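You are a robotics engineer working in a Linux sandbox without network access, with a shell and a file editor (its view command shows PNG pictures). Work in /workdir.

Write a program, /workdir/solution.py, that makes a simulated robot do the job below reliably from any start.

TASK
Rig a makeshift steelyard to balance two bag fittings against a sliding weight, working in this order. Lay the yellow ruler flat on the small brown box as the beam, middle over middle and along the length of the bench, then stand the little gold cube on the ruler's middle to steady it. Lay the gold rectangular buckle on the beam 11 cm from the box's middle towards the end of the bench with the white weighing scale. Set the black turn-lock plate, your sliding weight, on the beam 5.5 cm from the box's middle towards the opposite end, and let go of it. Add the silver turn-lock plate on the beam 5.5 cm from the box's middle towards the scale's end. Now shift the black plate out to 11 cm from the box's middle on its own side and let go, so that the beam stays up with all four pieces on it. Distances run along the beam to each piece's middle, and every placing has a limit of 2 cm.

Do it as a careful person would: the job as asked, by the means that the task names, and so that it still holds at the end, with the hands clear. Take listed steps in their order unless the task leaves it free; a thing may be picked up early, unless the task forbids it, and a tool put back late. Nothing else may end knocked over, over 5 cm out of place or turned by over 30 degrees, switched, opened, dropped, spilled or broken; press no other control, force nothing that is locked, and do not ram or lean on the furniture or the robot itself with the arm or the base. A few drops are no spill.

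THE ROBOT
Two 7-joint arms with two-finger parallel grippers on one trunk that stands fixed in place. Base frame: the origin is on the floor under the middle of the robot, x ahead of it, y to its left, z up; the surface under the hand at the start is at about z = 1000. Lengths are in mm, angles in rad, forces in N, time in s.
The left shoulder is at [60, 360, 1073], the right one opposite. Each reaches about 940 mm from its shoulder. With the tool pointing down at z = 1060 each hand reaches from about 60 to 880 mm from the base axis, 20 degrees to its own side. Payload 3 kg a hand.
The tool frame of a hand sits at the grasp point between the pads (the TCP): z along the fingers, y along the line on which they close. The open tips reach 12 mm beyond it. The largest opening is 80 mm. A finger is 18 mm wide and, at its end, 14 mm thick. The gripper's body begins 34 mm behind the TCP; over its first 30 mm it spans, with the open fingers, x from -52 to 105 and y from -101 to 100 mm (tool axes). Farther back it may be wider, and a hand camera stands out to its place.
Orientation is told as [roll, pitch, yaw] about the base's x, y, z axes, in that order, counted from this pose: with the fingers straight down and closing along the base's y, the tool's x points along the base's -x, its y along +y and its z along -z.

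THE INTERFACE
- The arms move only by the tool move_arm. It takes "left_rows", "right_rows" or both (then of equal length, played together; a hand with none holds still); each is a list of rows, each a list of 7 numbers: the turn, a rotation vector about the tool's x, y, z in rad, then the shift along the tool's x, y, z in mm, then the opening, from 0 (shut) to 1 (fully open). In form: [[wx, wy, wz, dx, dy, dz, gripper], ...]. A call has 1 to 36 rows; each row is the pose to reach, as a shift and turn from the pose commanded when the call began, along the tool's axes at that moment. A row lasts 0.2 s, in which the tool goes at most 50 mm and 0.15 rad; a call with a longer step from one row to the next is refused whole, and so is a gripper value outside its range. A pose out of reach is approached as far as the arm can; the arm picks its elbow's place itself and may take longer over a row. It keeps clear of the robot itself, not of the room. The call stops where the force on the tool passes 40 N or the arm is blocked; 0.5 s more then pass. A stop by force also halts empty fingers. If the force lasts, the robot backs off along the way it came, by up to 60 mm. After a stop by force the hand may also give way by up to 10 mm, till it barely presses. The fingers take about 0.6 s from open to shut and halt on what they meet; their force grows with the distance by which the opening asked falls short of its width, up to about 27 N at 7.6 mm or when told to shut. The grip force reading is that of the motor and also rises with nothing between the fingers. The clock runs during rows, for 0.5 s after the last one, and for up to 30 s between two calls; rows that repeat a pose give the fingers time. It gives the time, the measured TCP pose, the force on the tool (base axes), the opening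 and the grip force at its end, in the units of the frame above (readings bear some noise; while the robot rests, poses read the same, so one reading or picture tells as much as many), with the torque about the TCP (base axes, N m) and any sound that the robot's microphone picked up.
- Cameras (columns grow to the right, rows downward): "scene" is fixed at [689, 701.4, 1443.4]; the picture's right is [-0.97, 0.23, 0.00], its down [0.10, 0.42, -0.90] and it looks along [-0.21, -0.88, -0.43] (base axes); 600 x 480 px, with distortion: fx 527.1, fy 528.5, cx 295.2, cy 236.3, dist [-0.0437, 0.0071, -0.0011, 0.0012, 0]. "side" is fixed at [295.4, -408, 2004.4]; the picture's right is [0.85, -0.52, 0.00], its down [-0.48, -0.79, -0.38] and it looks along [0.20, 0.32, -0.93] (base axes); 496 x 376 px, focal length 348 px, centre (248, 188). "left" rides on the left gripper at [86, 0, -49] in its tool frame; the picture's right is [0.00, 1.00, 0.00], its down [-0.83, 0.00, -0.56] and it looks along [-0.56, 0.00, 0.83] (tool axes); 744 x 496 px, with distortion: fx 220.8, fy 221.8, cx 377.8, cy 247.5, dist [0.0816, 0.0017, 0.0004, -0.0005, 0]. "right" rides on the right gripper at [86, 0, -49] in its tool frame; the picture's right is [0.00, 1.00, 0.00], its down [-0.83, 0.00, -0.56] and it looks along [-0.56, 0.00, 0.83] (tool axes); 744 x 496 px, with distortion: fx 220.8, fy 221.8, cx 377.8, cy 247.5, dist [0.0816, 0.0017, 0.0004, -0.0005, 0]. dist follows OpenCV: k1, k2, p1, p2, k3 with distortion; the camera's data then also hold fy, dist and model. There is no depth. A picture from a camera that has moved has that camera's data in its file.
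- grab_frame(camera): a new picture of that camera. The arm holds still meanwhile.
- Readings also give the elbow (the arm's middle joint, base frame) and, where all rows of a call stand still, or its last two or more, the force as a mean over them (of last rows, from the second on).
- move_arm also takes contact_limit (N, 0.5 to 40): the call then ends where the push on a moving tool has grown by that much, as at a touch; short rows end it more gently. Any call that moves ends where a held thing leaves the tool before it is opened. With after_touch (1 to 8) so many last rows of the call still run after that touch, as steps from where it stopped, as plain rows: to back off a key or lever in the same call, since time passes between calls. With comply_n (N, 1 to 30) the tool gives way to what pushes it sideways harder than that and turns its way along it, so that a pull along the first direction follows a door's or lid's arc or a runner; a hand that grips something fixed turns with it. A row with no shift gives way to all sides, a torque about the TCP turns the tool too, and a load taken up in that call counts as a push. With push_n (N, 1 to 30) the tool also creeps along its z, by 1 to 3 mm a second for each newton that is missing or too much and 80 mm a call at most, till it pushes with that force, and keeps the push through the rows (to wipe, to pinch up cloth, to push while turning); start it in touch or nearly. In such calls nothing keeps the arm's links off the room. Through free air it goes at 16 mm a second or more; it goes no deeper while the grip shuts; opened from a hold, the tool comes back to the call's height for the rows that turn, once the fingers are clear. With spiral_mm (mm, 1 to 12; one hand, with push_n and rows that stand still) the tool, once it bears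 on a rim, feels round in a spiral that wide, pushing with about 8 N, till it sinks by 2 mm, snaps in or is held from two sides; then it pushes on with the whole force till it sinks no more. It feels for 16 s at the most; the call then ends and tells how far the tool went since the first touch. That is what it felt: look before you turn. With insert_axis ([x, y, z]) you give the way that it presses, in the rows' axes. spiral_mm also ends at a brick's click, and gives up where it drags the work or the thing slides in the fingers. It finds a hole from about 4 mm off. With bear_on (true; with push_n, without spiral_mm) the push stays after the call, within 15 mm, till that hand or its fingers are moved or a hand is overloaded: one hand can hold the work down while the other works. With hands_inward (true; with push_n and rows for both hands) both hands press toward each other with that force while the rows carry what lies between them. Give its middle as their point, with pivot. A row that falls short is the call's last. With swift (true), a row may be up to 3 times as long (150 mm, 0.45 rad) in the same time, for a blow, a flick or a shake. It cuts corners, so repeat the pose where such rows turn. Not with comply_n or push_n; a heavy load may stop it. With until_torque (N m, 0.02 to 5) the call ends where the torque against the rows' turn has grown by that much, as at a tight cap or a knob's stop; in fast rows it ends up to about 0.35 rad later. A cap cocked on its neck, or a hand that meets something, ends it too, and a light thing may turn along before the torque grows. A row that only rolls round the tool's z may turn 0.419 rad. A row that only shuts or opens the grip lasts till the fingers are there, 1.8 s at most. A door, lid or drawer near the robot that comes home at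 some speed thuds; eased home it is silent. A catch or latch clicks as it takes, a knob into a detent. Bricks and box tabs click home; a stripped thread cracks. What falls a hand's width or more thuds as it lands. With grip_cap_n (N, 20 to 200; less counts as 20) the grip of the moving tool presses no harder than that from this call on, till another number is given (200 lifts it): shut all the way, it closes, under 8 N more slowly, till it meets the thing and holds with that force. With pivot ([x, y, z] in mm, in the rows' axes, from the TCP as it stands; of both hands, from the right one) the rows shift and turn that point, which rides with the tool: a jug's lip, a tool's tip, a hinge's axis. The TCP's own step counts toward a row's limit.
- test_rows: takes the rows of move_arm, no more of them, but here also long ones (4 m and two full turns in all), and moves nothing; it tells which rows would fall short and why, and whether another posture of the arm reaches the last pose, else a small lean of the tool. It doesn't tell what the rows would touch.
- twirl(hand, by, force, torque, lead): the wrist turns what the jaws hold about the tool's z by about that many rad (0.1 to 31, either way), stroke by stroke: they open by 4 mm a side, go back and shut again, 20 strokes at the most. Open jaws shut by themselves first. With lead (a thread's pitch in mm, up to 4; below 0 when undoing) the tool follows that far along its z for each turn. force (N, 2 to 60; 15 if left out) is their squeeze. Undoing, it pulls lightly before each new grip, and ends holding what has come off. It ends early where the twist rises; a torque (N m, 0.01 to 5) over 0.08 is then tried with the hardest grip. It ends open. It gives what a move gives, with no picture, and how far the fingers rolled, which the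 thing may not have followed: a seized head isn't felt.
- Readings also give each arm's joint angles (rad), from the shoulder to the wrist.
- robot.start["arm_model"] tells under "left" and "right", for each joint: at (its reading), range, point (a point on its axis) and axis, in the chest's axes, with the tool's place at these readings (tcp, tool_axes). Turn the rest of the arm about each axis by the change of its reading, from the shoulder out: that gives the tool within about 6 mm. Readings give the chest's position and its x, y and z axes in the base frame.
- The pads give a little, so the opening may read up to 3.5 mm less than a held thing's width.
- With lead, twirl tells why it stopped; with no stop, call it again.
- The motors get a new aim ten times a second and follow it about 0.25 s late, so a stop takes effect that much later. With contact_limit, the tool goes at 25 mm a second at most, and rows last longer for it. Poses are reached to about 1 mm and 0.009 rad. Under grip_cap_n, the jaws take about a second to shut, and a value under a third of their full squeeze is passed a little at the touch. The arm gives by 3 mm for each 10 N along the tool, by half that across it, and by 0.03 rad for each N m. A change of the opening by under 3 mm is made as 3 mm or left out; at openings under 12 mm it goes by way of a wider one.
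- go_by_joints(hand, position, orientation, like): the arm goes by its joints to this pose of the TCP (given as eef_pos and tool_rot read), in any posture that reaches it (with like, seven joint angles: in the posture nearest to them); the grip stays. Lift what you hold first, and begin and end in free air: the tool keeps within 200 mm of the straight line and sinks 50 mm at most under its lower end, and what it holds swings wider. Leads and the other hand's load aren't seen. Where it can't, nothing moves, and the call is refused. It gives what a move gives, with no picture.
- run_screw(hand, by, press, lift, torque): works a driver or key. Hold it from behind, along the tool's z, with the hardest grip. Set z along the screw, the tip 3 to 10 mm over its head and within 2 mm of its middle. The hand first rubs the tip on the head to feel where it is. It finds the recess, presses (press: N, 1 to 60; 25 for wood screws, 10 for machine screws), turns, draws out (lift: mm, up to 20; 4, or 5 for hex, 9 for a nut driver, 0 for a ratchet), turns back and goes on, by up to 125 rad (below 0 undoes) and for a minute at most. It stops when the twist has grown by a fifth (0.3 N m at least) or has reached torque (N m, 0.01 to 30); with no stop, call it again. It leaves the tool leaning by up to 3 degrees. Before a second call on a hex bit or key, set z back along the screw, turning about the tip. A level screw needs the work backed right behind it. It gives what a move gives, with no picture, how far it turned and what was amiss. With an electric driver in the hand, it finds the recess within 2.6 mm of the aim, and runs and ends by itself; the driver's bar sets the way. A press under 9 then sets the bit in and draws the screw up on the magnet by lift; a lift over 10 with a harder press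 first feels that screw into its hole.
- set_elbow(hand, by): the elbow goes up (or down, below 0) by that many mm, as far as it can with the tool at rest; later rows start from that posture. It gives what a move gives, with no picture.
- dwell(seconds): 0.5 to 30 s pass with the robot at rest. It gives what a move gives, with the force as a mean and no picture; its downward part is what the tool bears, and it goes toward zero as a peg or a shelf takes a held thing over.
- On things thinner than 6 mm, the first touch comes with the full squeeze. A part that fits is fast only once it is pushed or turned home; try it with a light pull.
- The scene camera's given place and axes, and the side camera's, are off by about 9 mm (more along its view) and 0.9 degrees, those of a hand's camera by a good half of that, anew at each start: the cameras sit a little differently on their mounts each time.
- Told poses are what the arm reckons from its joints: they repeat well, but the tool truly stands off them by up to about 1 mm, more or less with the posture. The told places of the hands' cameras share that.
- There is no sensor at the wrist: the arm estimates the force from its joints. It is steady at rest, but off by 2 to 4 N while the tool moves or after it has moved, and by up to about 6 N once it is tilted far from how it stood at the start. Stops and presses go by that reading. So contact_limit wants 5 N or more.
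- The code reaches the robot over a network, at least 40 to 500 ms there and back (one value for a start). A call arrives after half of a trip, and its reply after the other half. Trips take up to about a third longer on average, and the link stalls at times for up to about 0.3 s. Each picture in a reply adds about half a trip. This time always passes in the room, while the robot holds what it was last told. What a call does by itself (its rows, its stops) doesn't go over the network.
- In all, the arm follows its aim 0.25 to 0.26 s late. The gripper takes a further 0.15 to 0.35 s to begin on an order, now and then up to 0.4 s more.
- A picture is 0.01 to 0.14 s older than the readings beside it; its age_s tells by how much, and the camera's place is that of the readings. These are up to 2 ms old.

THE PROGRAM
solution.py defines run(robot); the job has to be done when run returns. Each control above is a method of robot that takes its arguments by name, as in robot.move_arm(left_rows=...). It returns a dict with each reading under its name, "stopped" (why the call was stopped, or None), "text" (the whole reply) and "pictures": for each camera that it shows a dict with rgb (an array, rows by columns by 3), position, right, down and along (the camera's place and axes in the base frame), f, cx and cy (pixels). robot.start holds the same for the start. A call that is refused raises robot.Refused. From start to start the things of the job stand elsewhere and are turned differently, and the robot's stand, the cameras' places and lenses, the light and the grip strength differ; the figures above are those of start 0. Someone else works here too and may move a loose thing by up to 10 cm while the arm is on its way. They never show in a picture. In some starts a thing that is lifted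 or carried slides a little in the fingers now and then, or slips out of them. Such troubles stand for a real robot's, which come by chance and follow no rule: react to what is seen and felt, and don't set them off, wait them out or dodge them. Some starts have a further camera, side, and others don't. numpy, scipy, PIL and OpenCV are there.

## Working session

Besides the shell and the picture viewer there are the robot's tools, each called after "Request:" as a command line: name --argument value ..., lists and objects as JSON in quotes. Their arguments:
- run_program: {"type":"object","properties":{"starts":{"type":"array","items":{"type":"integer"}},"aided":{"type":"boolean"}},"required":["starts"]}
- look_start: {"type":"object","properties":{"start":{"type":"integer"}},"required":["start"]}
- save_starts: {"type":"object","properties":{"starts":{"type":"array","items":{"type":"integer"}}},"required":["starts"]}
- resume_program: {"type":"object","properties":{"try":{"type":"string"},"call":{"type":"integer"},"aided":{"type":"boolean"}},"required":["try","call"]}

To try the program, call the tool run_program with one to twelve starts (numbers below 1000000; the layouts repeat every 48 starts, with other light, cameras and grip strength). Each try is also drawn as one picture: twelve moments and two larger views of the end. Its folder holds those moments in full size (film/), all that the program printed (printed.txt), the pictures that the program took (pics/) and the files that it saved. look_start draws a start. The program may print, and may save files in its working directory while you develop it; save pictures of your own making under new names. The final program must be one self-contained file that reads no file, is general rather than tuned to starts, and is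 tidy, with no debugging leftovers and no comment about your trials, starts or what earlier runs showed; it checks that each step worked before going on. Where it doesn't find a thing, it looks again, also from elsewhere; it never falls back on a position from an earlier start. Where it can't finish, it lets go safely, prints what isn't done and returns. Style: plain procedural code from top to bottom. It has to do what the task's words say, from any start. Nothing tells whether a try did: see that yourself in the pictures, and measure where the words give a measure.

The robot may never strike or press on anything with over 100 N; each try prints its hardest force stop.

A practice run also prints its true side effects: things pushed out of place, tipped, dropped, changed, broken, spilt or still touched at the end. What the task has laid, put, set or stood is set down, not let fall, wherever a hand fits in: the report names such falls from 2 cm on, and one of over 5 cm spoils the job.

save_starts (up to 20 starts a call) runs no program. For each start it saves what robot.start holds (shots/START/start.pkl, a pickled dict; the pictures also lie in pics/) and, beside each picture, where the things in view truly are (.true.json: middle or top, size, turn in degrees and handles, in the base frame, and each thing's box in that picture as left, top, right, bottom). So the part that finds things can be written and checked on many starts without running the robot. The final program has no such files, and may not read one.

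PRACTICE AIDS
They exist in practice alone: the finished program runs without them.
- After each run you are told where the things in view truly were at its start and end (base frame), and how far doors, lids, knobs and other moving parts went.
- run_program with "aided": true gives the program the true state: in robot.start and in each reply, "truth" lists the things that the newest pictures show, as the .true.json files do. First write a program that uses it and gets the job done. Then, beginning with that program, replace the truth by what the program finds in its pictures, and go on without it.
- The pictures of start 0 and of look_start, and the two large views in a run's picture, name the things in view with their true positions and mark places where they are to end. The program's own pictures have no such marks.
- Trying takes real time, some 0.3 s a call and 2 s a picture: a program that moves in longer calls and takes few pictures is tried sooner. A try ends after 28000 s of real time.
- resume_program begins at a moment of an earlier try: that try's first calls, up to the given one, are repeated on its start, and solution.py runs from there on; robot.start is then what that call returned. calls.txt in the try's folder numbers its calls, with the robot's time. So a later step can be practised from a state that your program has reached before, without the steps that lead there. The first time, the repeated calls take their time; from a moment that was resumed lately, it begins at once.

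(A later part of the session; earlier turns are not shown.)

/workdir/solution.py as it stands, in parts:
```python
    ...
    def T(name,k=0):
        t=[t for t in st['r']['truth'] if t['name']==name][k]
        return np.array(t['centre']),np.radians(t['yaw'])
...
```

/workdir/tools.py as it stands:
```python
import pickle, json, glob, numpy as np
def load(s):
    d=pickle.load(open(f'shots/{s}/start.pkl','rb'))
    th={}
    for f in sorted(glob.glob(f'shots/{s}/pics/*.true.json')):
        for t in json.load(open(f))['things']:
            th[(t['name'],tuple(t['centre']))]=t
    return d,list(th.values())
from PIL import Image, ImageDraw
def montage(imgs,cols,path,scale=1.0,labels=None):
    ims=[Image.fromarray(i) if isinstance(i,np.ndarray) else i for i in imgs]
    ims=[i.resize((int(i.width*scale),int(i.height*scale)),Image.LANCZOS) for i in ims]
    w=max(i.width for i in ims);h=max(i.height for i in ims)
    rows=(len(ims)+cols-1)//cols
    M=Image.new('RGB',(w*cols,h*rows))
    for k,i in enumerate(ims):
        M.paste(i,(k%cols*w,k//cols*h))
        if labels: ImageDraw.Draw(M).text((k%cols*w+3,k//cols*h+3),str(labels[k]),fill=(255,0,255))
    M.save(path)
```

View /workdir/v/a.png

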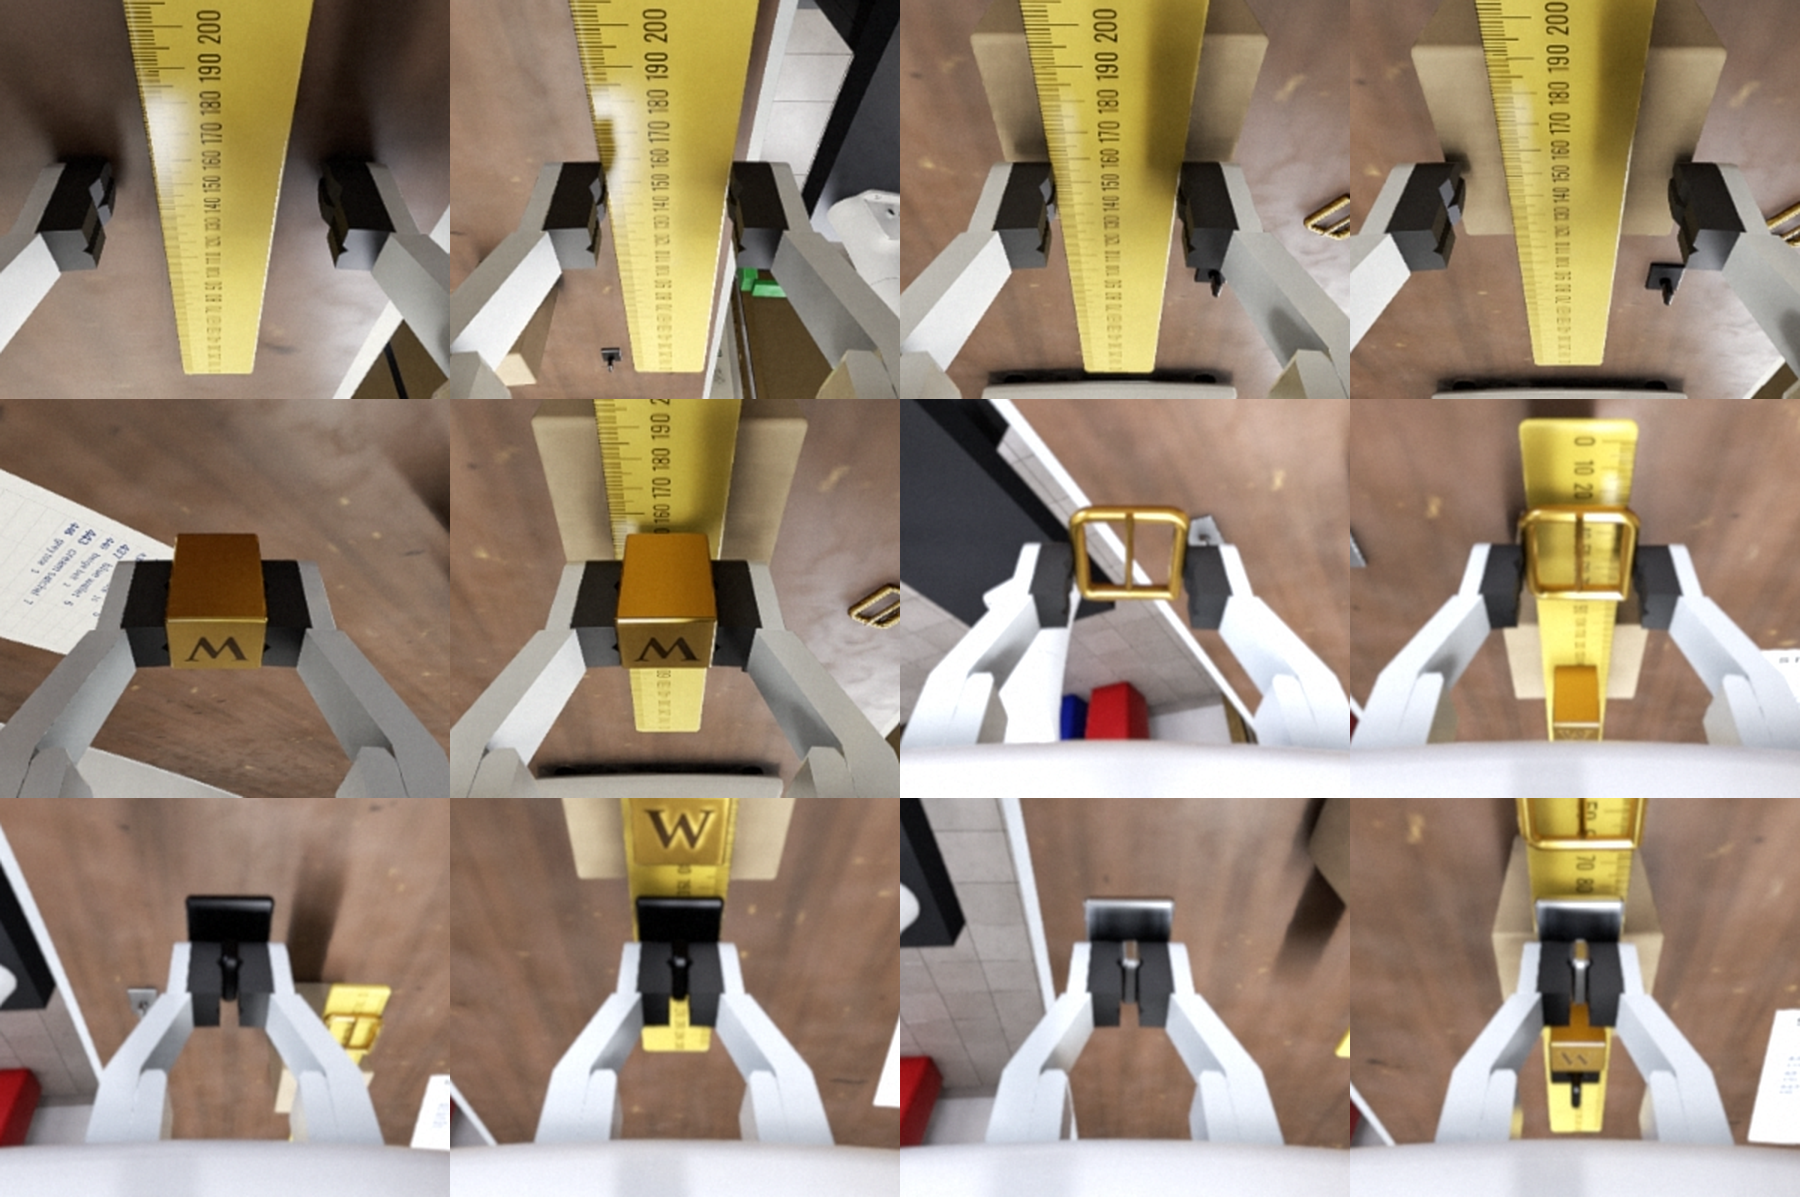

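View /workdir/v/b.png

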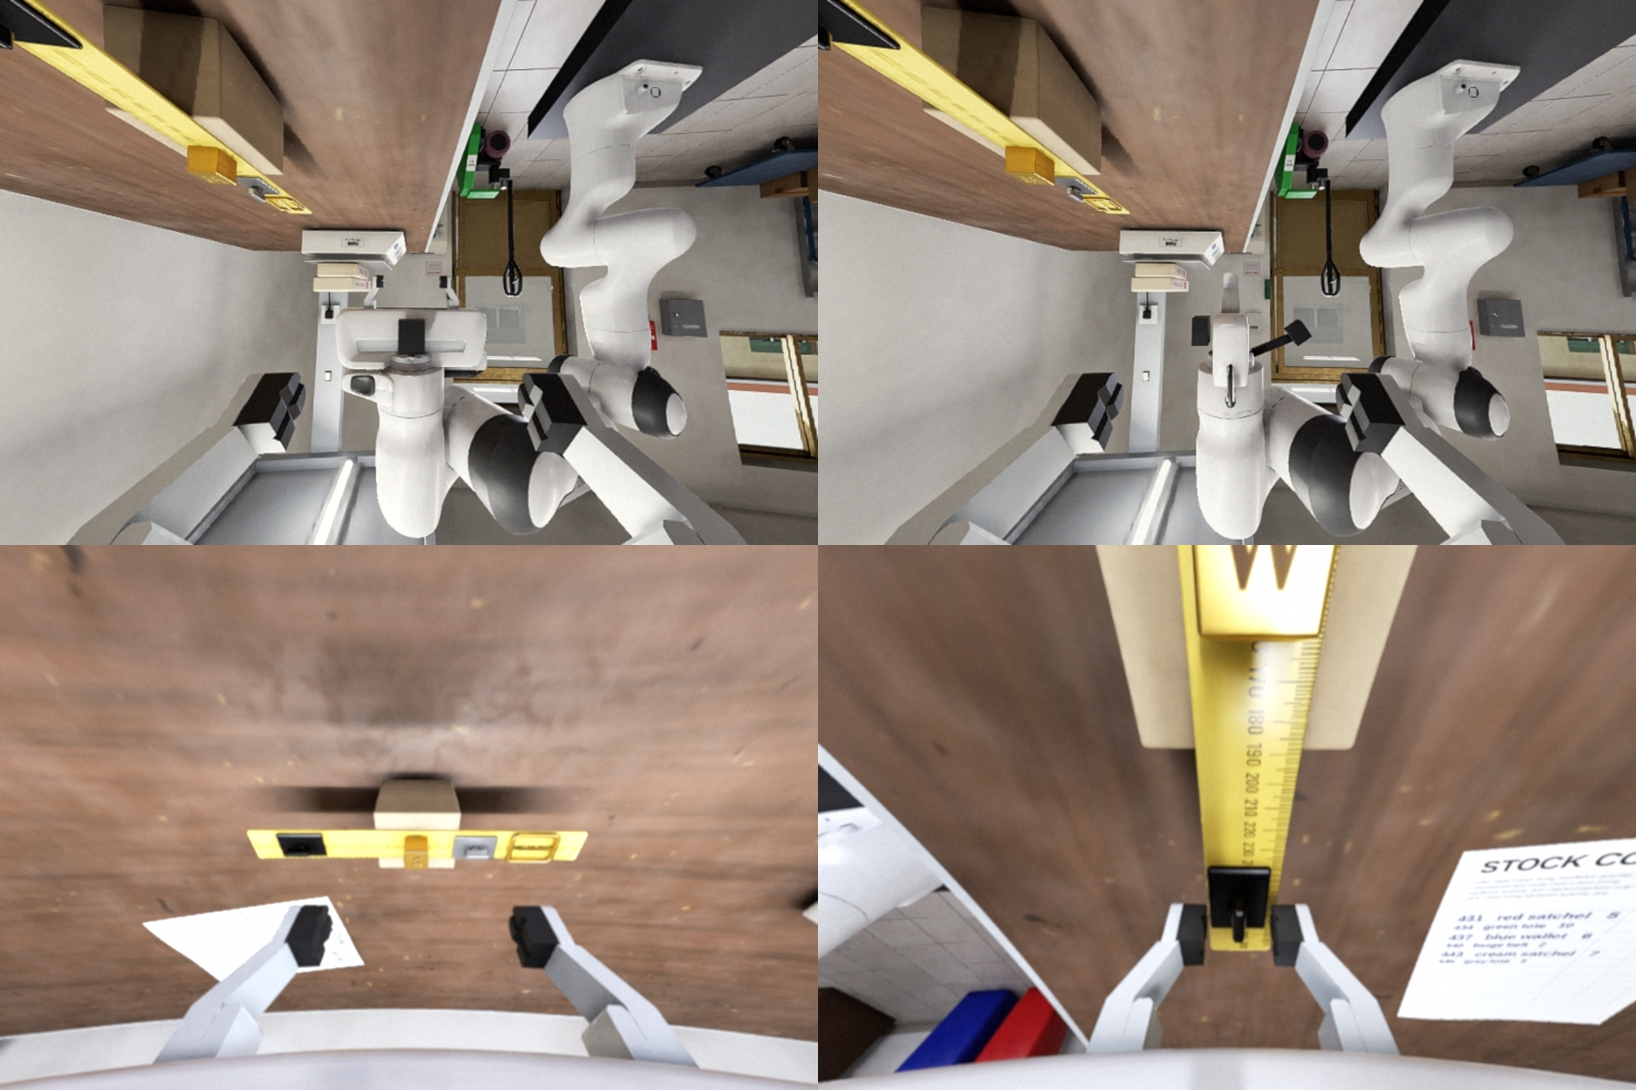

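```bash
cd /workdir; cat > /tmp/m.py <<'E'
import json,cv2,numpy as np
from tools import *
P='runs/004_start6/pics/'
outs=[]
for n,plane in (('119_right',130-60),('119_right',130),('117_right',130-40)):
    c=json.load(open(P+n+'.json')); im=np.array(Image.open(P+n+'.png').convert('RGB'))
    R=np.array([c['right'],c['down'],c['along']]); K=np.array([[c['f'],0,c['cx']],[0,c['fy'],c['cy']],[0,0,1]])
    s=2.0
    xs,zs=np.meshgrid(500+np.arange(-140,140,1/s),1180+np.arange(220,-30,-1/s))
    pts=np.stack([xs,np.full_like(xs,plane),zs],-1).reshape(-1,3)
    uv=cv2.projectPoints((pts-c['position'])@R.T,np.zeros(3),np.zeros(3),K,np.array(c['dist'],float))[0].reshape(*xs.shape,2).astype(np.float32)
    o=cv2.remap(im,uv[...,0],uv[...,1],cv2.INTER_CUBIC)
    for k in range(-140,140,20):
        cv2.line(o,(int((k+140)*s),0),(int((k+140)*s),499),(255,0,0) if k==0 else (0,160,255),1)
    for k in range(-20,220,20):
        cv2.line(o,(0,int((220-k)*s)),(559,int((220-k)*s)),(255,0,0) if k==0 else (0,160,255),1)
    outs.append(o)
montage(outs,3,'v/a.png',1.1)
E
PYTHONPATH=. python3 /tmp/m.py
```

```text
Traceback (most recent call last):
  File "/tmp/m.py", line 1, in <module>
    import json,cv2,numpy as np
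ModuleNotFoundError: No module named 'cv2'
```

View /workdir/v/a.png

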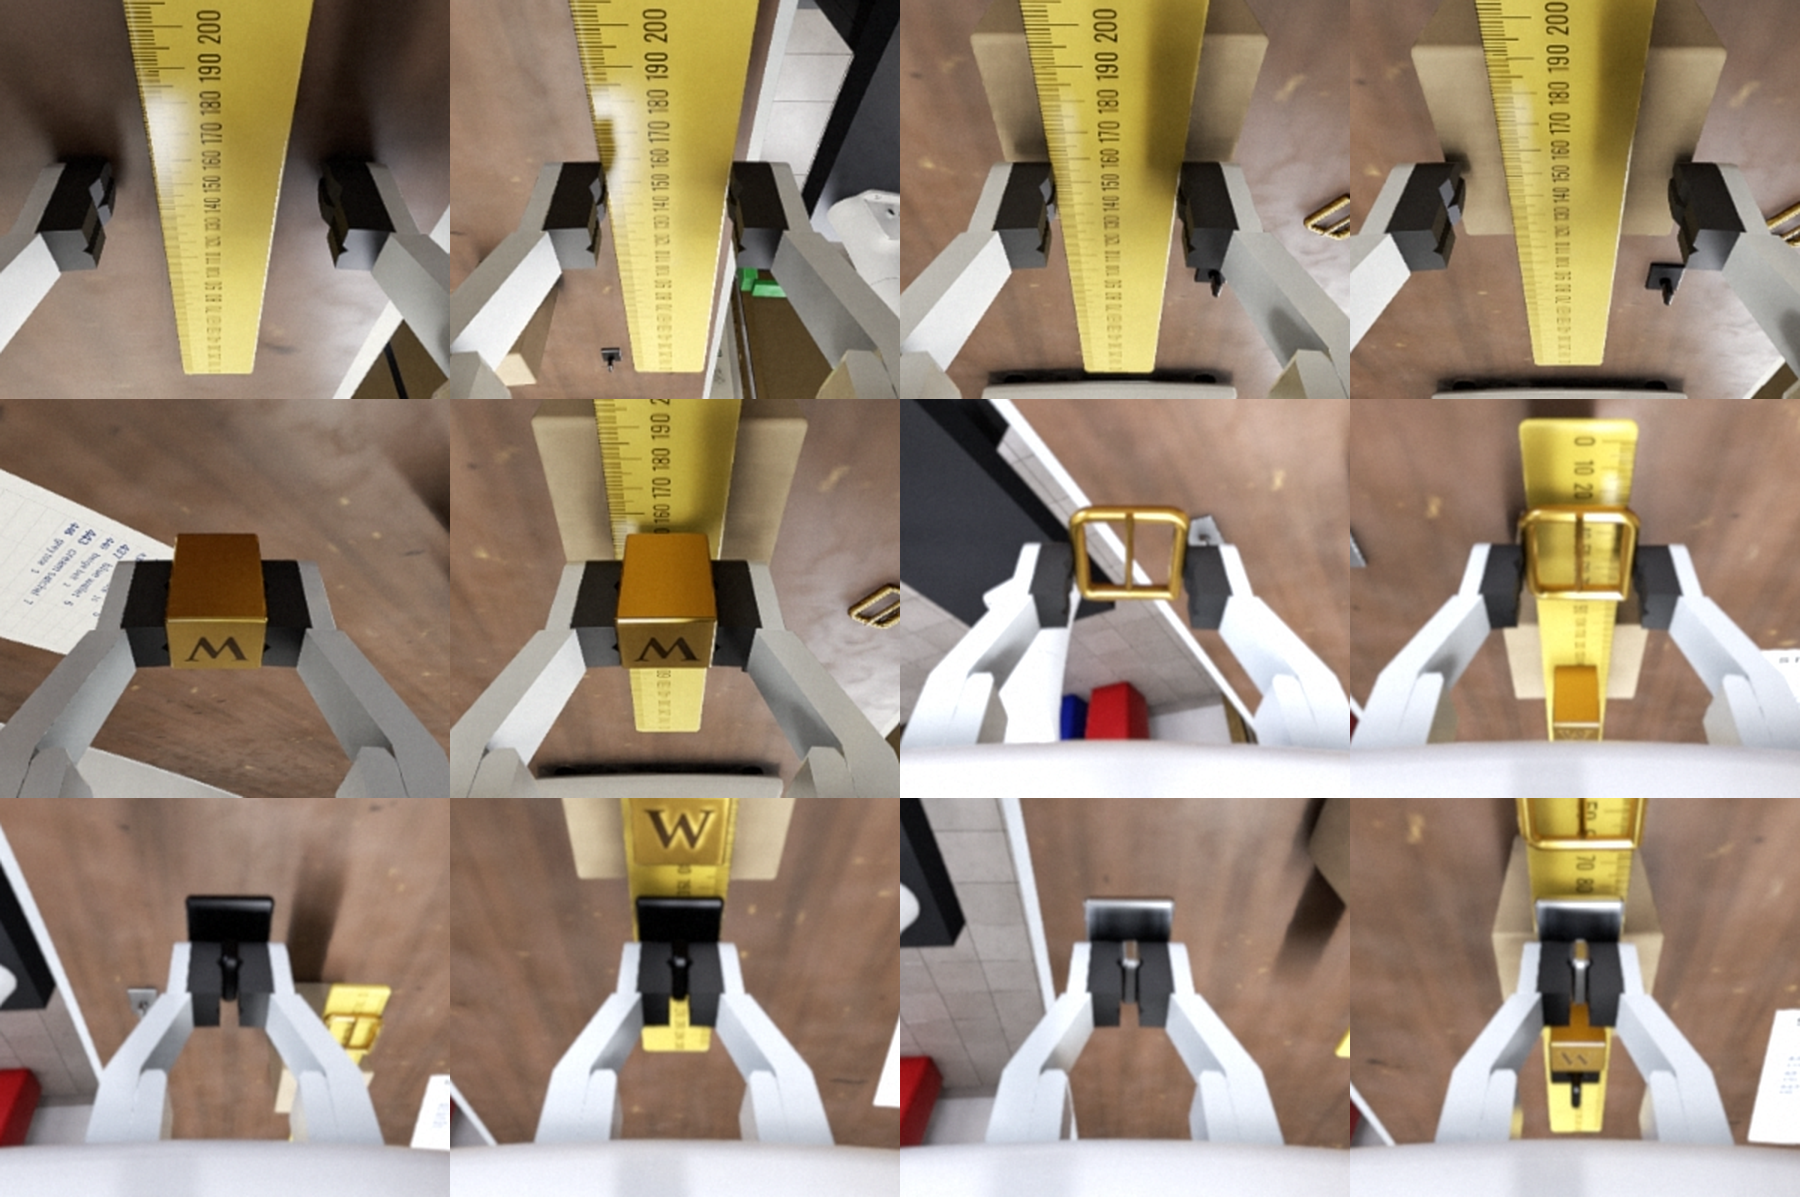

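```bash
cd /workdir; mkdir -p dev; python3 - < /tmp/m.py
```

```text
(no output)
```

View /workdir/v/a.png

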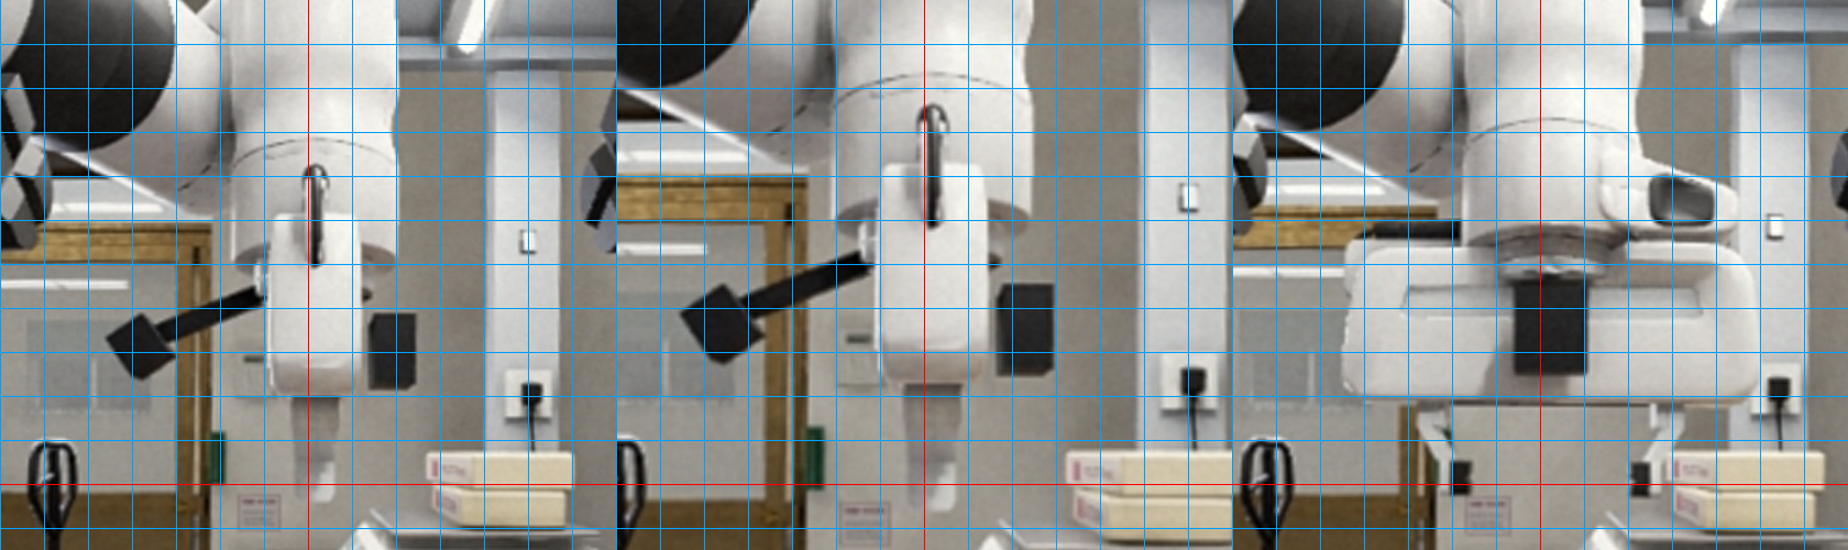

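```bash
cd /workdir; cat >> tools.py <<'E'
import cv2
def proj(c,P):
    R=np.array([c['right'],c['down'],c['along']]); K=np.array([[c['f'],0,c['cx']],[0,c.get('fy',c['f']),c['cy']],[0,0,1]])
    P=np.asarray(P,float)
    return cv2.projectPoints((P.reshape(-1,3)-c['position'])@R.T,np.zeros(3),np.zeros(3),K,np.array(c.get('dist',[0]*5),float))[0].reshape(P.shape[:-1]+(2,))
def named(th):
    out={}
    m={'ruler':'ruler','small brown box':'box','letter die':'cube','buckle':'buckle'}
    pl=sorted([t for t in th if t['name']=='turn-lock plate'],key=lambda t:-t['centre'][1])
    for t in th:
        if t['name'] in m: out[m[t['name']]]=t
    out['black'],out['silver']=pl
    return {k:np.array([t['centre'][0],t['centre'][1],t['foot_top_z'][0],np.radians(t['yaw'])]) for k,t in out.items()}
E
cat > dev/col.py <<'E'
import sys; sys.path.insert(0,'/workdir')
from tools import *
rows=[]
for s in range(0,40,2):
    d,th=load(s); T=named(th)
    r=[]
    for n in ['box','ruler','cube','buckle','black','silver']:
        best=None
        for h in ('left','right'):
            c=d['pictures'][h]; uv=proj(c,T[n][:3]+[0,0,30 if n=='box' else 5]); dist=np.linalg.norm(T[n][:3]-c['position'])
            if 30<uv[0]<714 and 30<uv[1]<400 and (best is None or dist<best[0]): best=(dist,c,uv)
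        if best is None: r.append(np.zeros((90,90,3),np.uint8)); continue
        _,c,uv=best; w=110 if n=='box' else 60
        r.append(cv2.resize(cv2.getRectSubPix(c['rgb'],(w,w),tuple(map(float,uv))),(90,90),interpolation=cv2.INTER_CUBIC))
    rows.append(np.vstack(r))
Image.fromarray(np.hstack(rows)).save('v/a.png')
E
python3 dev/col.py
```

```text
(no output)
```

View /workdir/v/a.png

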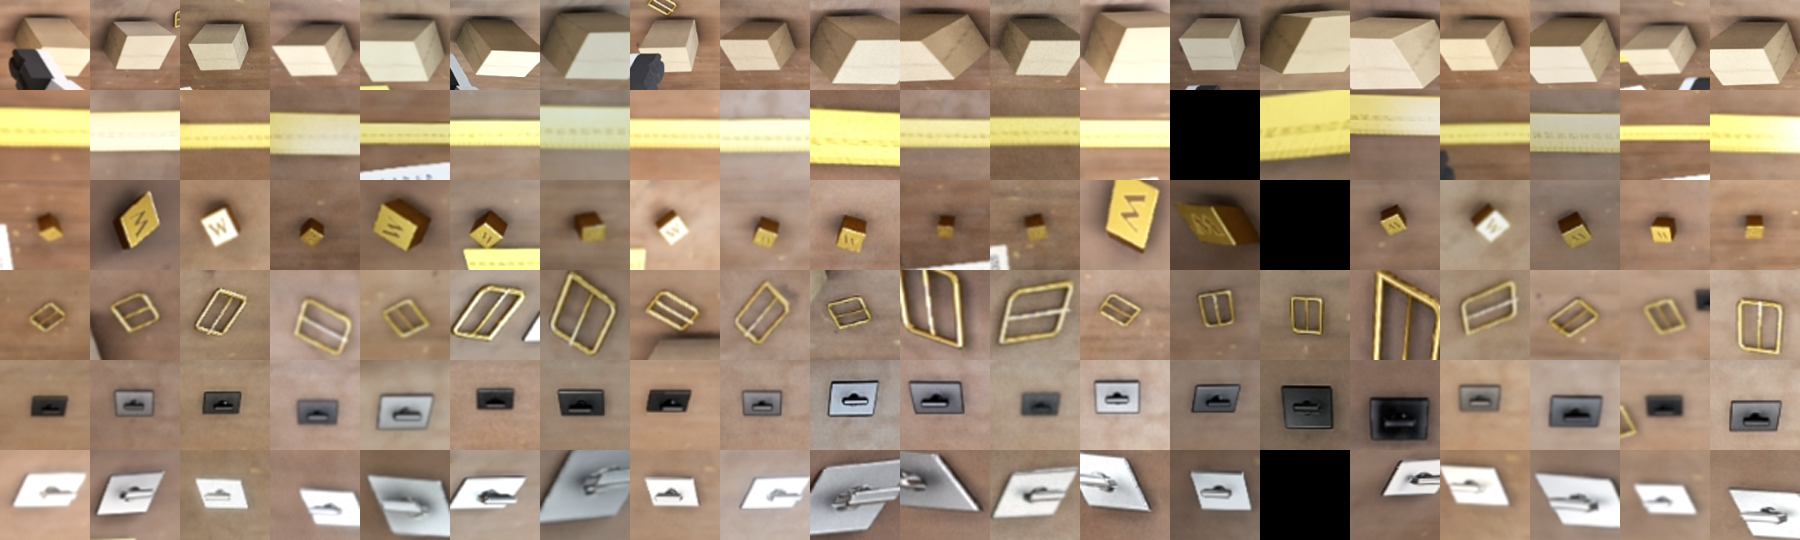

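```bash
cd /workdir; cat > dev/p1_head.py <<'E'
"""Rig a steelyard: a ruler on a box, a cube on its middle, two fittings and a sliding weight.

Lengths are in mm and angles in rad, in the robot's base frame.
A thing's place is [x, y, z of its foot, direction of its long side].
A tool pose is [x, y, z, yaw, lean]; the lean is a turn about the line on which the fingers close.
"""
import itertools

import cv2
import numpy as np
from scipy.spatial.transform import Rotation

QUARTER = np.pi / 2
HANDS = ("left", "right")

# The job: each thing and its distance from the box's middle, positive towards the scale.
STEPS = (("ruler", 0), ("cube", 0), ("buckle", 110), ("black plate", -55),
         ("silver plate", 55), ("black plate", -110))
PLATES = ("black plate", "silver plate")
PIECES = ("cube", "buckle") + PLATES

# The things: length, width and height.
SIZE = {"box": (80, 70, 70), "ruler": (312, 34, 3), "cube": (22, 22, 22), "buckle": (45, 37, 5),
        "black plate": (42, 28, 17), "silver plate": (42, 28, 17)}

# Ways to hold each thing: the tool's yaw against its long side, the width between the pads,
# the finger tips' height over its foot, the largest lean, the offsets from its middle, a cost.
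PLATE_GRIPS = ((0, 5.5, 6, 40, (0, -6, 6), 0), (QUARTER, 20, 6, 40, (0,), 12))
GRIPS = {"ruler": ((0, 34, 0, 15, (0, -30, 30, -60, 60, -90, 90), 0),),
         "cube": ((0, 22, 4, 40, (0, -6, 6), 0), (QUARTER, 22, 4, 40, (0, -6, 6), 0)),
         "buckle": ((0, 37, 0, 40, (0, -10, 10), 0), (QUARTER, 43, 0, 40, (0, -8, 8), 3)),
         "black plate": PLATE_GRIPS, "silver plate": PLATE_GRIPS}

# The hand without its fingers, as blocks in the tool's axes (lowest and highest corner).
HAND_BLOCKS = (((-24, -102, -70), (24, 102, -34)), ((-33, -102, -112), (33, 102, -70)),
               ((-53, -20, -90), (-24, 20, -42)), ((70, -18, -88), (106, 18, -47)),
               ((33, -8, -106), (70, 8, -72)), ((-48, -48, -240), (48, 48, -112)))
TIP, FINGER_HALF_WIDTH, FULL_OPENING = 12.0, 9.0, 80.0
SHOULDER = {"left": np.array([60.0, 360.0, 1073.0]), "right": np.array([60.0, -360.0, 1073.0])}
OUTWARD = {"left": 1, "right": -1}
ARM_LENGTH, WRIST_BACK, WRIST_OFFSET, ARM_RADIUS = 719.0, 207.0, 88.0, 62.0
LAST_JOINT = (-3.45, 1.90)

robot = None
state = {}    # latest readings, each hand's aim and opening, the bench's height and direction
places = {}   # where each thing was last seen


class Stuck(Exception):
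    """The job cannot be carried on."""


# ---------------------------------------------------------------- geometry

def heading(angle):
    return np.array([np.cos(angle), np.sin(angle), 0.0])


def nearest_angle(angle, to, period=2 * np.pi):
    return to + (angle - to + period / 2) % period - period / 2


def turn_z(angle):
    c, s = np.cos(angle), np.sin(angle)
    return np.array([[c, -s, 0], [s, c, 0], [0, 0, 1.0]])


def tool_axes(pose):
    c, s = np.cos(pose[4]), np.sin(pose[4])
    return turn_z(pose[3]) @ np.array([[-c, 0, -s], [0, 1, 0], [s, 0, -c]])


def shifted(pose, by):
    return np.r_[pose[:3] + by, pose[3:]]


def backed_off(pose, by):
    return shifted(pose, -by * tool_axes(pose)[:, 2])


def skin(blocks, spacing=7.0):
    """Points spread over the faces of some blocks."""
    points = []
    for low, high in blocks:
        ticks = [np.linspace(a, b, int(np.ceil((b - a) / spacing)) + 1) for a, b in zip(low, high)]
        grid = np.stack(np.meshgrid(*ticks), -1).reshape(-1, 3)
        points.append(grid[(np.isclose(grid, low) | np.isclose(grid, high)).any(1)])
    return np.vstack(points)


def finger_blocks(opening):
    gap = opening / 2
    return [((-x, min(s * gap, s * (gap + y)), z0), (x, max(s * gap, s * (gap + y)), z1))
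            for s in (-1, 1) for x, y, z0, z1 in ((9, 14, -6, TIP), (11, 26, -34, -6))]


def block_of(name):
    length, width, height = SIZE[name]
    return (-length / 2, -width / 2, 0), (length / 2, width / 2, height)


def distance_to(points, place, size):
    """Distance of each point from a block that stands at a place; below 0 inside it."""
    local = (points - place[:3]) @ turn_z(place[3]) - [0, 0, size[2] / 2]
    beyond = np.abs(local) - np.array(size) / 2
    return np.linalg.norm(np.maximum(beyond, 0), axis=-1) + np.minimum(beyond.max(-1), 0)


HAND_SKIN = skin(HAND_BLOCKS)


E
cat > dev/p3_plan.py <<'E'
# ---------------------------------------------------------------- planning

def wrist_of(hand, pose):
    """The wrist's middle when the arm reaches out straight to a pose, and the way it points."""
    along = tool_axes(pose)[:, 2]
    out = pose[:3] - WRIST_BACK * along - SHOULDER[hand]
    out = out - along * (out @ along)
    out /= np.linalg.norm(out)
    return pose[:3] - WRIST_BACK * along - WRIST_OFFSET * out, out


def spare_reach(hand, pose):
    return ARM_LENGTH - np.linalg.norm(wrist_of(hand, pose)[0] - SHOULDER[hand])


def within_wrist_range(hand, pose):
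    """The same pose with its yaw counted as the last joint can take it, or None."""
    x, y, _ = wrist_of(hand, pose)[1] @ tool_axes(pose)
    joint = nearest_angle(-OUTWARD[hand] * np.arctan2(y, -x), np.mean(LAST_JOINT))
    if not LAST_JOINT[0] < joint < LAST_JOINT[1]:
        return None
    return np.r_[pose[:3], nearest_angle(pose[3], bearing(hand, pose) + OUTWARD[hand] * joint), pose[4]]


def bearing(hand, pose):
    x, y, _ = pose[:3] - SHOULDER[hand]
    return np.arctan2(y, x)


def obstacles(scene, *left_out):
    return [(place, SIZE[name]) for name, place in scene.items() if name not in left_out] + state["ends"]


def clearance(hand, pose, opening, blocks):
    """The least gap between the hand or forearm and the blocks or the bench."""
    axes = tool_axes(pose)
    body = HAND_SKIN @ axes.T + pose[:3]
    fingers = skin(finger_blocks(opening)) @ axes.T + pose[:3]
    wrist = wrist_of(hand, pose)[0]
    forearm = wrist + np.linspace(0, 0.4, 8)[:, None] * (SHOULDER[hand] + [0, 0, 160] - wrist)
    gaps = [body[:, 2].min() - state["bench"]]
    for place, size in blocks:
        gaps.append(distance_to(forearm, place, size).min() - ARM_RADIUS)
        if distance_to(pose[:3], place, size) < 220:
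            gaps.append(distance_to(body, place, size).min())
            if place[2] + size[2] > fingers[:, 2].min() + 1:
                gaps.append(distance_to(fingers, place, size).min())
    return min(gaps)


def grips_of(name):
    """Every way to hold a thing, the plainest first."""
    grips = []
    for turn, width, lift, most_lean, offsets, cost in GRIPS[name]:
        for hand, flip, lean, offset in itertools.product(
                HANDS, (0, np.pi), range(-most_lean, most_lean + 1, 5), offsets):
            tilt = np.radians(lean)
            grips.append({"hand": hand, "turn": turn + flip, "lean": tilt, "offset": offset, "width": width,
                          "opening": width + 18,
                          "height": lift + TIP * np.cos(tilt) + FINGER_HALF_WIDTH * abs(np.sin(tilt)),
                          "cost": cost + abs(lean) * (1 if lift else 3) + 120 * abs(offset) / SIZE[name][0]})
    return sorted(grips, key=lambda grip: grip["cost"])


def pose_for(grip, place):
    yaw = place[3] + grip["turn"]
    point = place[:3] + grip["offset"] * heading(yaw) + [0, 0, grip["height"]]
    return within_wrist_range(grip["hand"], np.r_[point, yaw, grip["lean"]])


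def standoff(place):
    """How far back along the fingers the hand waits before it goes in to a place."""
    return 60.0 if place[2] < state["bench"] + 30 else 32.0


def grip_cost(grip, place, blocks):
    """What it costs to bring a grip to a place and away again; infinite where it can't be done."""
    hand, pose = grip["hand"], pose_for(grip, place)
    if pose is None:
        return np.inf
    back = standoff(place)
    waiting = backed_off(pose, back)
    spare = min(spare_reach(hand, pose), spare_reach(hand, waiting))
    if spare < 5:
        return np.inf
    way = [backed_off(pose, by) for by in np.linspace(0, back, 5)]
    way += [shifted(waiting, [0, 0, up]) for up in np.arange(15, state["bench"] + 110 - waiting[2], 15)]
    gap = np.inf
    for step in way:
        gap = min(gap, clearance(hand, step, grip["opening"], blocks))
        if gap < 4:
            return np.inf
    return (2 * max(0, 12 - gap) + 0.5 * max(0, 25 - spare) - 0.01 * OUTWARD[hand] * place[1]
            + 2 * abs(pose[3] - bearing(hand, pose)))


def goal_places(name, distance, scene):
    """The places, alike but for their turn, at which a thing is to end; each with a cost."""
    box, along = scene["box"], state["along"]
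    if name == "ruler":
        return [(np.r_[box[:2], box[2] + SIZE["box"][2], along + flip], 0) for flip in (0, np.pi)]
    beam = scene["ruler"]
    direction = nearest_angle(beam[3], along, np.pi)
    point = beam[:3] + heading(direction) * (distance + (box[:3] - beam[:3]) @ heading(direction))
    return [(np.r_[point[:2], beam[2] + SIZE["ruler"][2], direction + k * QUARTER], 8 * (k % 2))
            for k in range(4)]


def best_carry(name, start, goals, scene):
    """The cheapest grip and goal for carrying a thing from a place, as (cost, grip, goal)."""
    blocks = obstacles(scene, name)
    best = (np.inf, None, None)
    for grip in grips_of(name):
        if grip["cost"] - 10 > best[0]:
            break
        cost = grip["cost"] + grip_cost(grip, start, blocks)
        for goal, extra in goals if cost - 5 < best[0] else ():
            total = cost + extra + grip_cost(grip, goal, blocks)
            if total < best[0]:
                best = (total, grip, goal)
    return best


def with_beam(scene):
    """The scene as it will be with the ruler on the box and the cube on the ruler."""
    if scene["ruler"][2] > state["bench"] + 30:
        return scene
    return dict(scene, ruler=goal_places("ruler", 0, scene)[0][0])
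E
cat > dev/plantest.py <<'E'
import sys,time; sys.path.insert(0,'/workdir')
from tools import *
G={}
exec(open('/workdir/dev/p1_head.py').read()+open('/workdir/dev/p3_plan.py').read(),G)
def scene_of(s):
    d,th=load(s); T=named(th); T['black plate']=T.pop('black'); T['silver plate']=T.pop('silver')
    b=T['box']
    G['state'].update(bench=1000.,along=np.pi/2,ends=[(np.array([b[0],b[1]+510+200,1000,0]),(500,400,200)),(np.array([b[0],b[1]-695-200,1000,0]),(500,400,100))])
    return T
def fmt(r):
    c,g,goal=r
    return 'NONE' if g is None else '%s%d/l%d/o%d(%d)'%(g['hand'][0],round(np.degrees(g['turn'])),round(np.degrees(g['lean'])),g['offset'],c)
if __name__=='__main__':
  for s in range(40):
    T=scene_of(s); out=[]; t=time.time()
    for n,dist in G['STEPS']:
        goals=G['goal_places'](n,dist,T)
        r=G['best_carry'](n,T[n],goals,T); out.append(n[:3]+':'+fmt(r))
        T[n]=goals[0][0] if r[1] is None else r[2]
    print(s,T['box'][:2],' '.join(out),'%.1fs'%(time.time()-t))
E
python3 dev/plantest.py
```

```text
0 [670.   0.] rul:r0/l0/o0(0) cub:r90/l-15/o0(15) buc:l90/l30/o0(113) bla:l0/l0/o0(5) sil:l0/l0/o0(3) bla:r180/l0/o0(2) 1.8s
1 [720.   0.] rul:r180/l0/o0(9) cub:r90/l-5/o0(3) buc:l180/l0/o0(1) bla:l0/l-15/o0(22) sil:l0/l0/o0(3) bla:r180/l0/o0(3) 2.3s
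2 [ 670. -100.] rul:r180/l0/o0(1) cub:r180/l0/o0(0) buc:NONE bla:r180/l0/o0(4) sil:r180/l0/o0(2) bla:r180/l0/o0(1) 2.3s
3 [720.   0.] rul:r180/l0/o0(9) cub:r270/l20/o0(46) buc:NONE bla:l0/l-15/o0(22) sil:l0/l0/o0(3) bla:r180/l0/o0(3) 2.1s
4 [720.  50.] rul:r0/l0/o-60(30) cub:r270/l-10/o0(10) buc:l0/l0/o0(-2) bla:l0/l-5/o0(11) sil:l0/l0/o0(2) bla:r180/l-5/o0(11) 1.9s
5 [720.  50.] rul:r0/l0/o-60(29) cub:l90/l0/o0(3) buc:NONE bla:l0/l-5/o0(11) sil:l0/l0/o0(2) bla:r180/l-5/o0(11) 2.5s
6 [670.   0.] rul:r0/l0/o0(1) cub:r90/l0/o0(0) buc:l270/l0/o0(1) bla:l0/l0/o0(5) sil:l0/l0/o0(3) bla:r180/l0/o0(2) 1.5s
7 [670. -50.] rul:r180/l0/o0(2) cub:NONE buc:l0/l0/o0(0) bla:r180/l-5/o0(11) sil:r180/l0/o0(3) bla:r180/l0/o0(2) 1.9s
8 [570. 100.] rul:r180/l0/o0(3) cub:r270/l0/o0(1) buc:l0/l0/o0(2) bla:l0/l0/o0(1) sil:l0/l0/o0(1) bla:l0/l0/o0(3) 1.4s
9 [670. -50.] rul:r0/l0/o0(-1) cub:r90/l40/o6(89) buc:l90/l0/o-8(43) bla:r180/l-5/o0(11) sil:r180/l0/o0(3) bla:r180/l0/o0(2) 2.0s
10 [720.   0.] rul:r180/l0/o0(9) cub:r90/l-5/o0(4) buc:l90/l0/o0(5) bla:l0/l-15/o0(22) sil:l0/l0/o0(3) bla:r180/l0/o0(3) 2.1s
11 [570. 100.] rul:r180/l0/o0(2) cub:r180/l0/o0(0) buc:l180/l10/o10(67) bla:l0/l0/o0(1) sil:l0/l0/o0(1) bla:l0/l0/o0(3) 1.6s
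12 [670.   0.] rul:r180/l0/o0(2) cub:r90/l15/o0(25) buc:l0/l0/o0(0) bla:l0/l0/o0(5) sil:l0/l0/o0(3) bla:r180/l0/o0(2) 1.4s
13 [620.   0.] rul:r180/l0/o0(2) cub:r270/l0/o0(0) buc:l270/l40/o8(166) bla:l0/l0/o0(2) sil:l0/l0/o0(3) bla:r180/l0/o0(2) 2.3s
14 [670. 100.] rul:r180/l0/o-30(19) cub:l180/l0/o0(2) buc:NONE bla:l0/l0/o0(1) sil:l0/l0/o0(1) bla:l0/l0/o0(3) 2.7s
15 [670.   0.] rul:r180/l0/o0(2) cub:r180/l-15/o0(20) buc:NONE bla:l0/l0/o0(5) sil:l0/l0/o0(3) bla:r180/l0/o0(2) 2.4s
16 [670.   0.] rul:r180/l0/o0(2) cub:r90/l0/o0(0) buc:l0/l0/o0(0) bla:l0/l0/o0(5) sil:l0/l0/o0(3) bla:r180/l0/o0(2) 1.4s
17 [720.   0.] rul:r180/l0/o0(9) cub:r270/l25/o0(34) buc:l270/l0/o0(1) bla:l0/l-15/o0(22) sil:l0/l0/o0(3) bla:r180/l0/o0(3) 2.1s
18 [570. 100.] rul:r180/l0/o0(2) cub:r270/l0/o0(2) buc:l90/l-10/o-8(65) bla:l0/l0/o0(1) sil:l0/l0/o0(1) bla:l0/l0/o0(3) 1.8s
19 [670.  50.] rul:r180/l0/o0(2) cub:r180/l0/o0(2) buc:l180/l0/o0(1) bla:l0/l0/o0(2) sil:l0/l0/o0(2) bla:r180/l0/o0(3) 1.5s
20 [720.   0.] rul:r180/l0/o0(9) cub:r90/l-5/o0(3) buc:l180/l0/o0(0) bla:l0/l-15/o0(22) sil:l0/l0/o0(3) bla:r180/l0/o0(3) 2.2s
21 [670.   0.] rul:r0/l0/o0(1) cub:r0/l0/o0(0) buc:l180/l0/o0(0) bla:l0/l0/o0(5) sil:l0/l0/o0(3) bla:r180/l0/o0(2) 1.5s
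22 [670.  50.] rul:r0/l0/o0(1) cub:r90/l10/o0(21) buc:l180/l0/o0(2) bla:l0/l0/o0(2) sil:l0/l0/o0(2) bla:r180/l0/o0(3) 1.2s
23 [670.   0.] rul:r180/l0/o0(2) cub:r270/l0/o0(0) buc:l270/l-5/o0(29) bla:l0/l0/o0(5) sil:l0/l0/o0(3) bla:r180/l0/o0(2) 1.7s
24 [570.   0.] rul:r180/l0/o0(2) cub:r90/l0/o0(1) buc:l0/l0/o0(3) bla:l0/l0/o0(2) sil:l0/l0/o0(2) bla:r180/l0/o0(2) 1.9s
25 [670. 100.] rul:r180/l0/o-30(19) cub:l180/l0/o0(3) buc:l270/l0/o0(0) bla:l0/l0/o0(1) sil:l0/l0/o0(1) bla:l0/l0/o0(3) 1.8s
26 [670.  50.] rul:r180/l0/o0(2) cub:r90/l0/o0(2) buc:l90/l35/o0(115) bla:l0/l0/o0(2) sil:l0/l0/o0(2) bla:r180/l0/o0(3) 2.3s
27 [720.  50.] rul:r0/l0/o-60(29) cub:r90/l-10/o0(24) buc:NONE bla:l0/l-5/o0(11) sil:l0/l0/o0(2) bla:r180/l-5/o0(11) 2.0s
28 [ 570. -100.] rul:r180/l0/o-90(37) cub:r180/l0/o0(0) buc:l180/l0/o0(1) bla:r180/l0/o0(3) sil:r180/l0/o0(2) bla:r180/l0/o0(1) 1.9s
29 [570.   0.] rul:r180/l0/o0(1) cub:r0/l0/o0(5) buc:l270/l0/o0(4) bla:l0/l0/o0(2) sil:l0/l0/o0(2) bla:r180/l0/o0(2) 1.6s
30 [670.   0.] rul:r0/l0/o0(1) cub:r90/l0/o0(-1) buc:l0/l0/o0(0) bla:l0/l0/o0(5) sil:l0/l0/o0(3) bla:r180/l0/o0(2) 1.4s
31 [670.  50.] rul:l0/l0/o0(11) cub:r270/l0/o0(1) buc:l90/l0/o0(0) bla:l0/l0/o0(2) sil:l0/l0/o0(2) bla:r180/l0/o0(3) 1.6s
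32 [720. -50.] rul:r0/l0/o0(0) cub:r270/l0/o0(0) buc:l180/l0/o0(3) bla:r180/l-15/o0(22) sil:l0/l-5/o0(11) bla:r180/l0/o0(2) 2.9s
33 [670. -50.] rul:r180/l0/o0(1) cub:r180/l0/o0(0) buc:l180/l0/o0(0) bla:r180/l-5/o0(11) sil:r180/l0/o0(3) bla:r180/l0/o0(2) 1.7s
34 [720. -50.] rul:r0/l0/o0(1) cub:r90/l-30/o0(39) buc:l0/l0/o0(0) bla:r180/l-15/o0(22) sil:l0/l-5/o0(11) bla:r180/l0/o0(2) 2.5s
35 [720.   0.] rul:r180/l-15/o-60(80) cub:r270/l-5/o0(4) buc:l270/l0/o0(0) bla:l0/l-15/o0(22) sil:l0/l0/o0(3) bla:r180/l0/o0(3) 2.2s
36 [770. 100.] rul:NONE cub:l90/l-15/o0(20) buc:l90/l0/o0(14) bla:l0/l-15/o0(23) sil:l0/l0/o0(5) bla:l0/l-20/o0(35) 2.4s
37 [670.   0.] rul:r0/l0/o0(0) cub:r90/l0/o0(0) buc:l270/l10/o0(49) bla:l0/l0/o0(5) sil:l0/l0/o0(3) bla:r180/l0/o0(2) 1.5s
38 [670.   0.] rul:r0/l0/o0(0) cub:r90/l0/o0(0) buc:l180/l0/o0(0) bla:l0/l0/o0(5) sil:l0/l0/o0(3) bla:r180/l0/o0(2) 1.4s
39 [670. -50.] rul:r0/l0/o0(0) cub:r270/l0/o0(-2) buc:l90/l15/o0(66) bla:r180/l-5/o0(11) sil:r180/l0/o0(3) bla:r180/l0/o0(2) 2.1s
```

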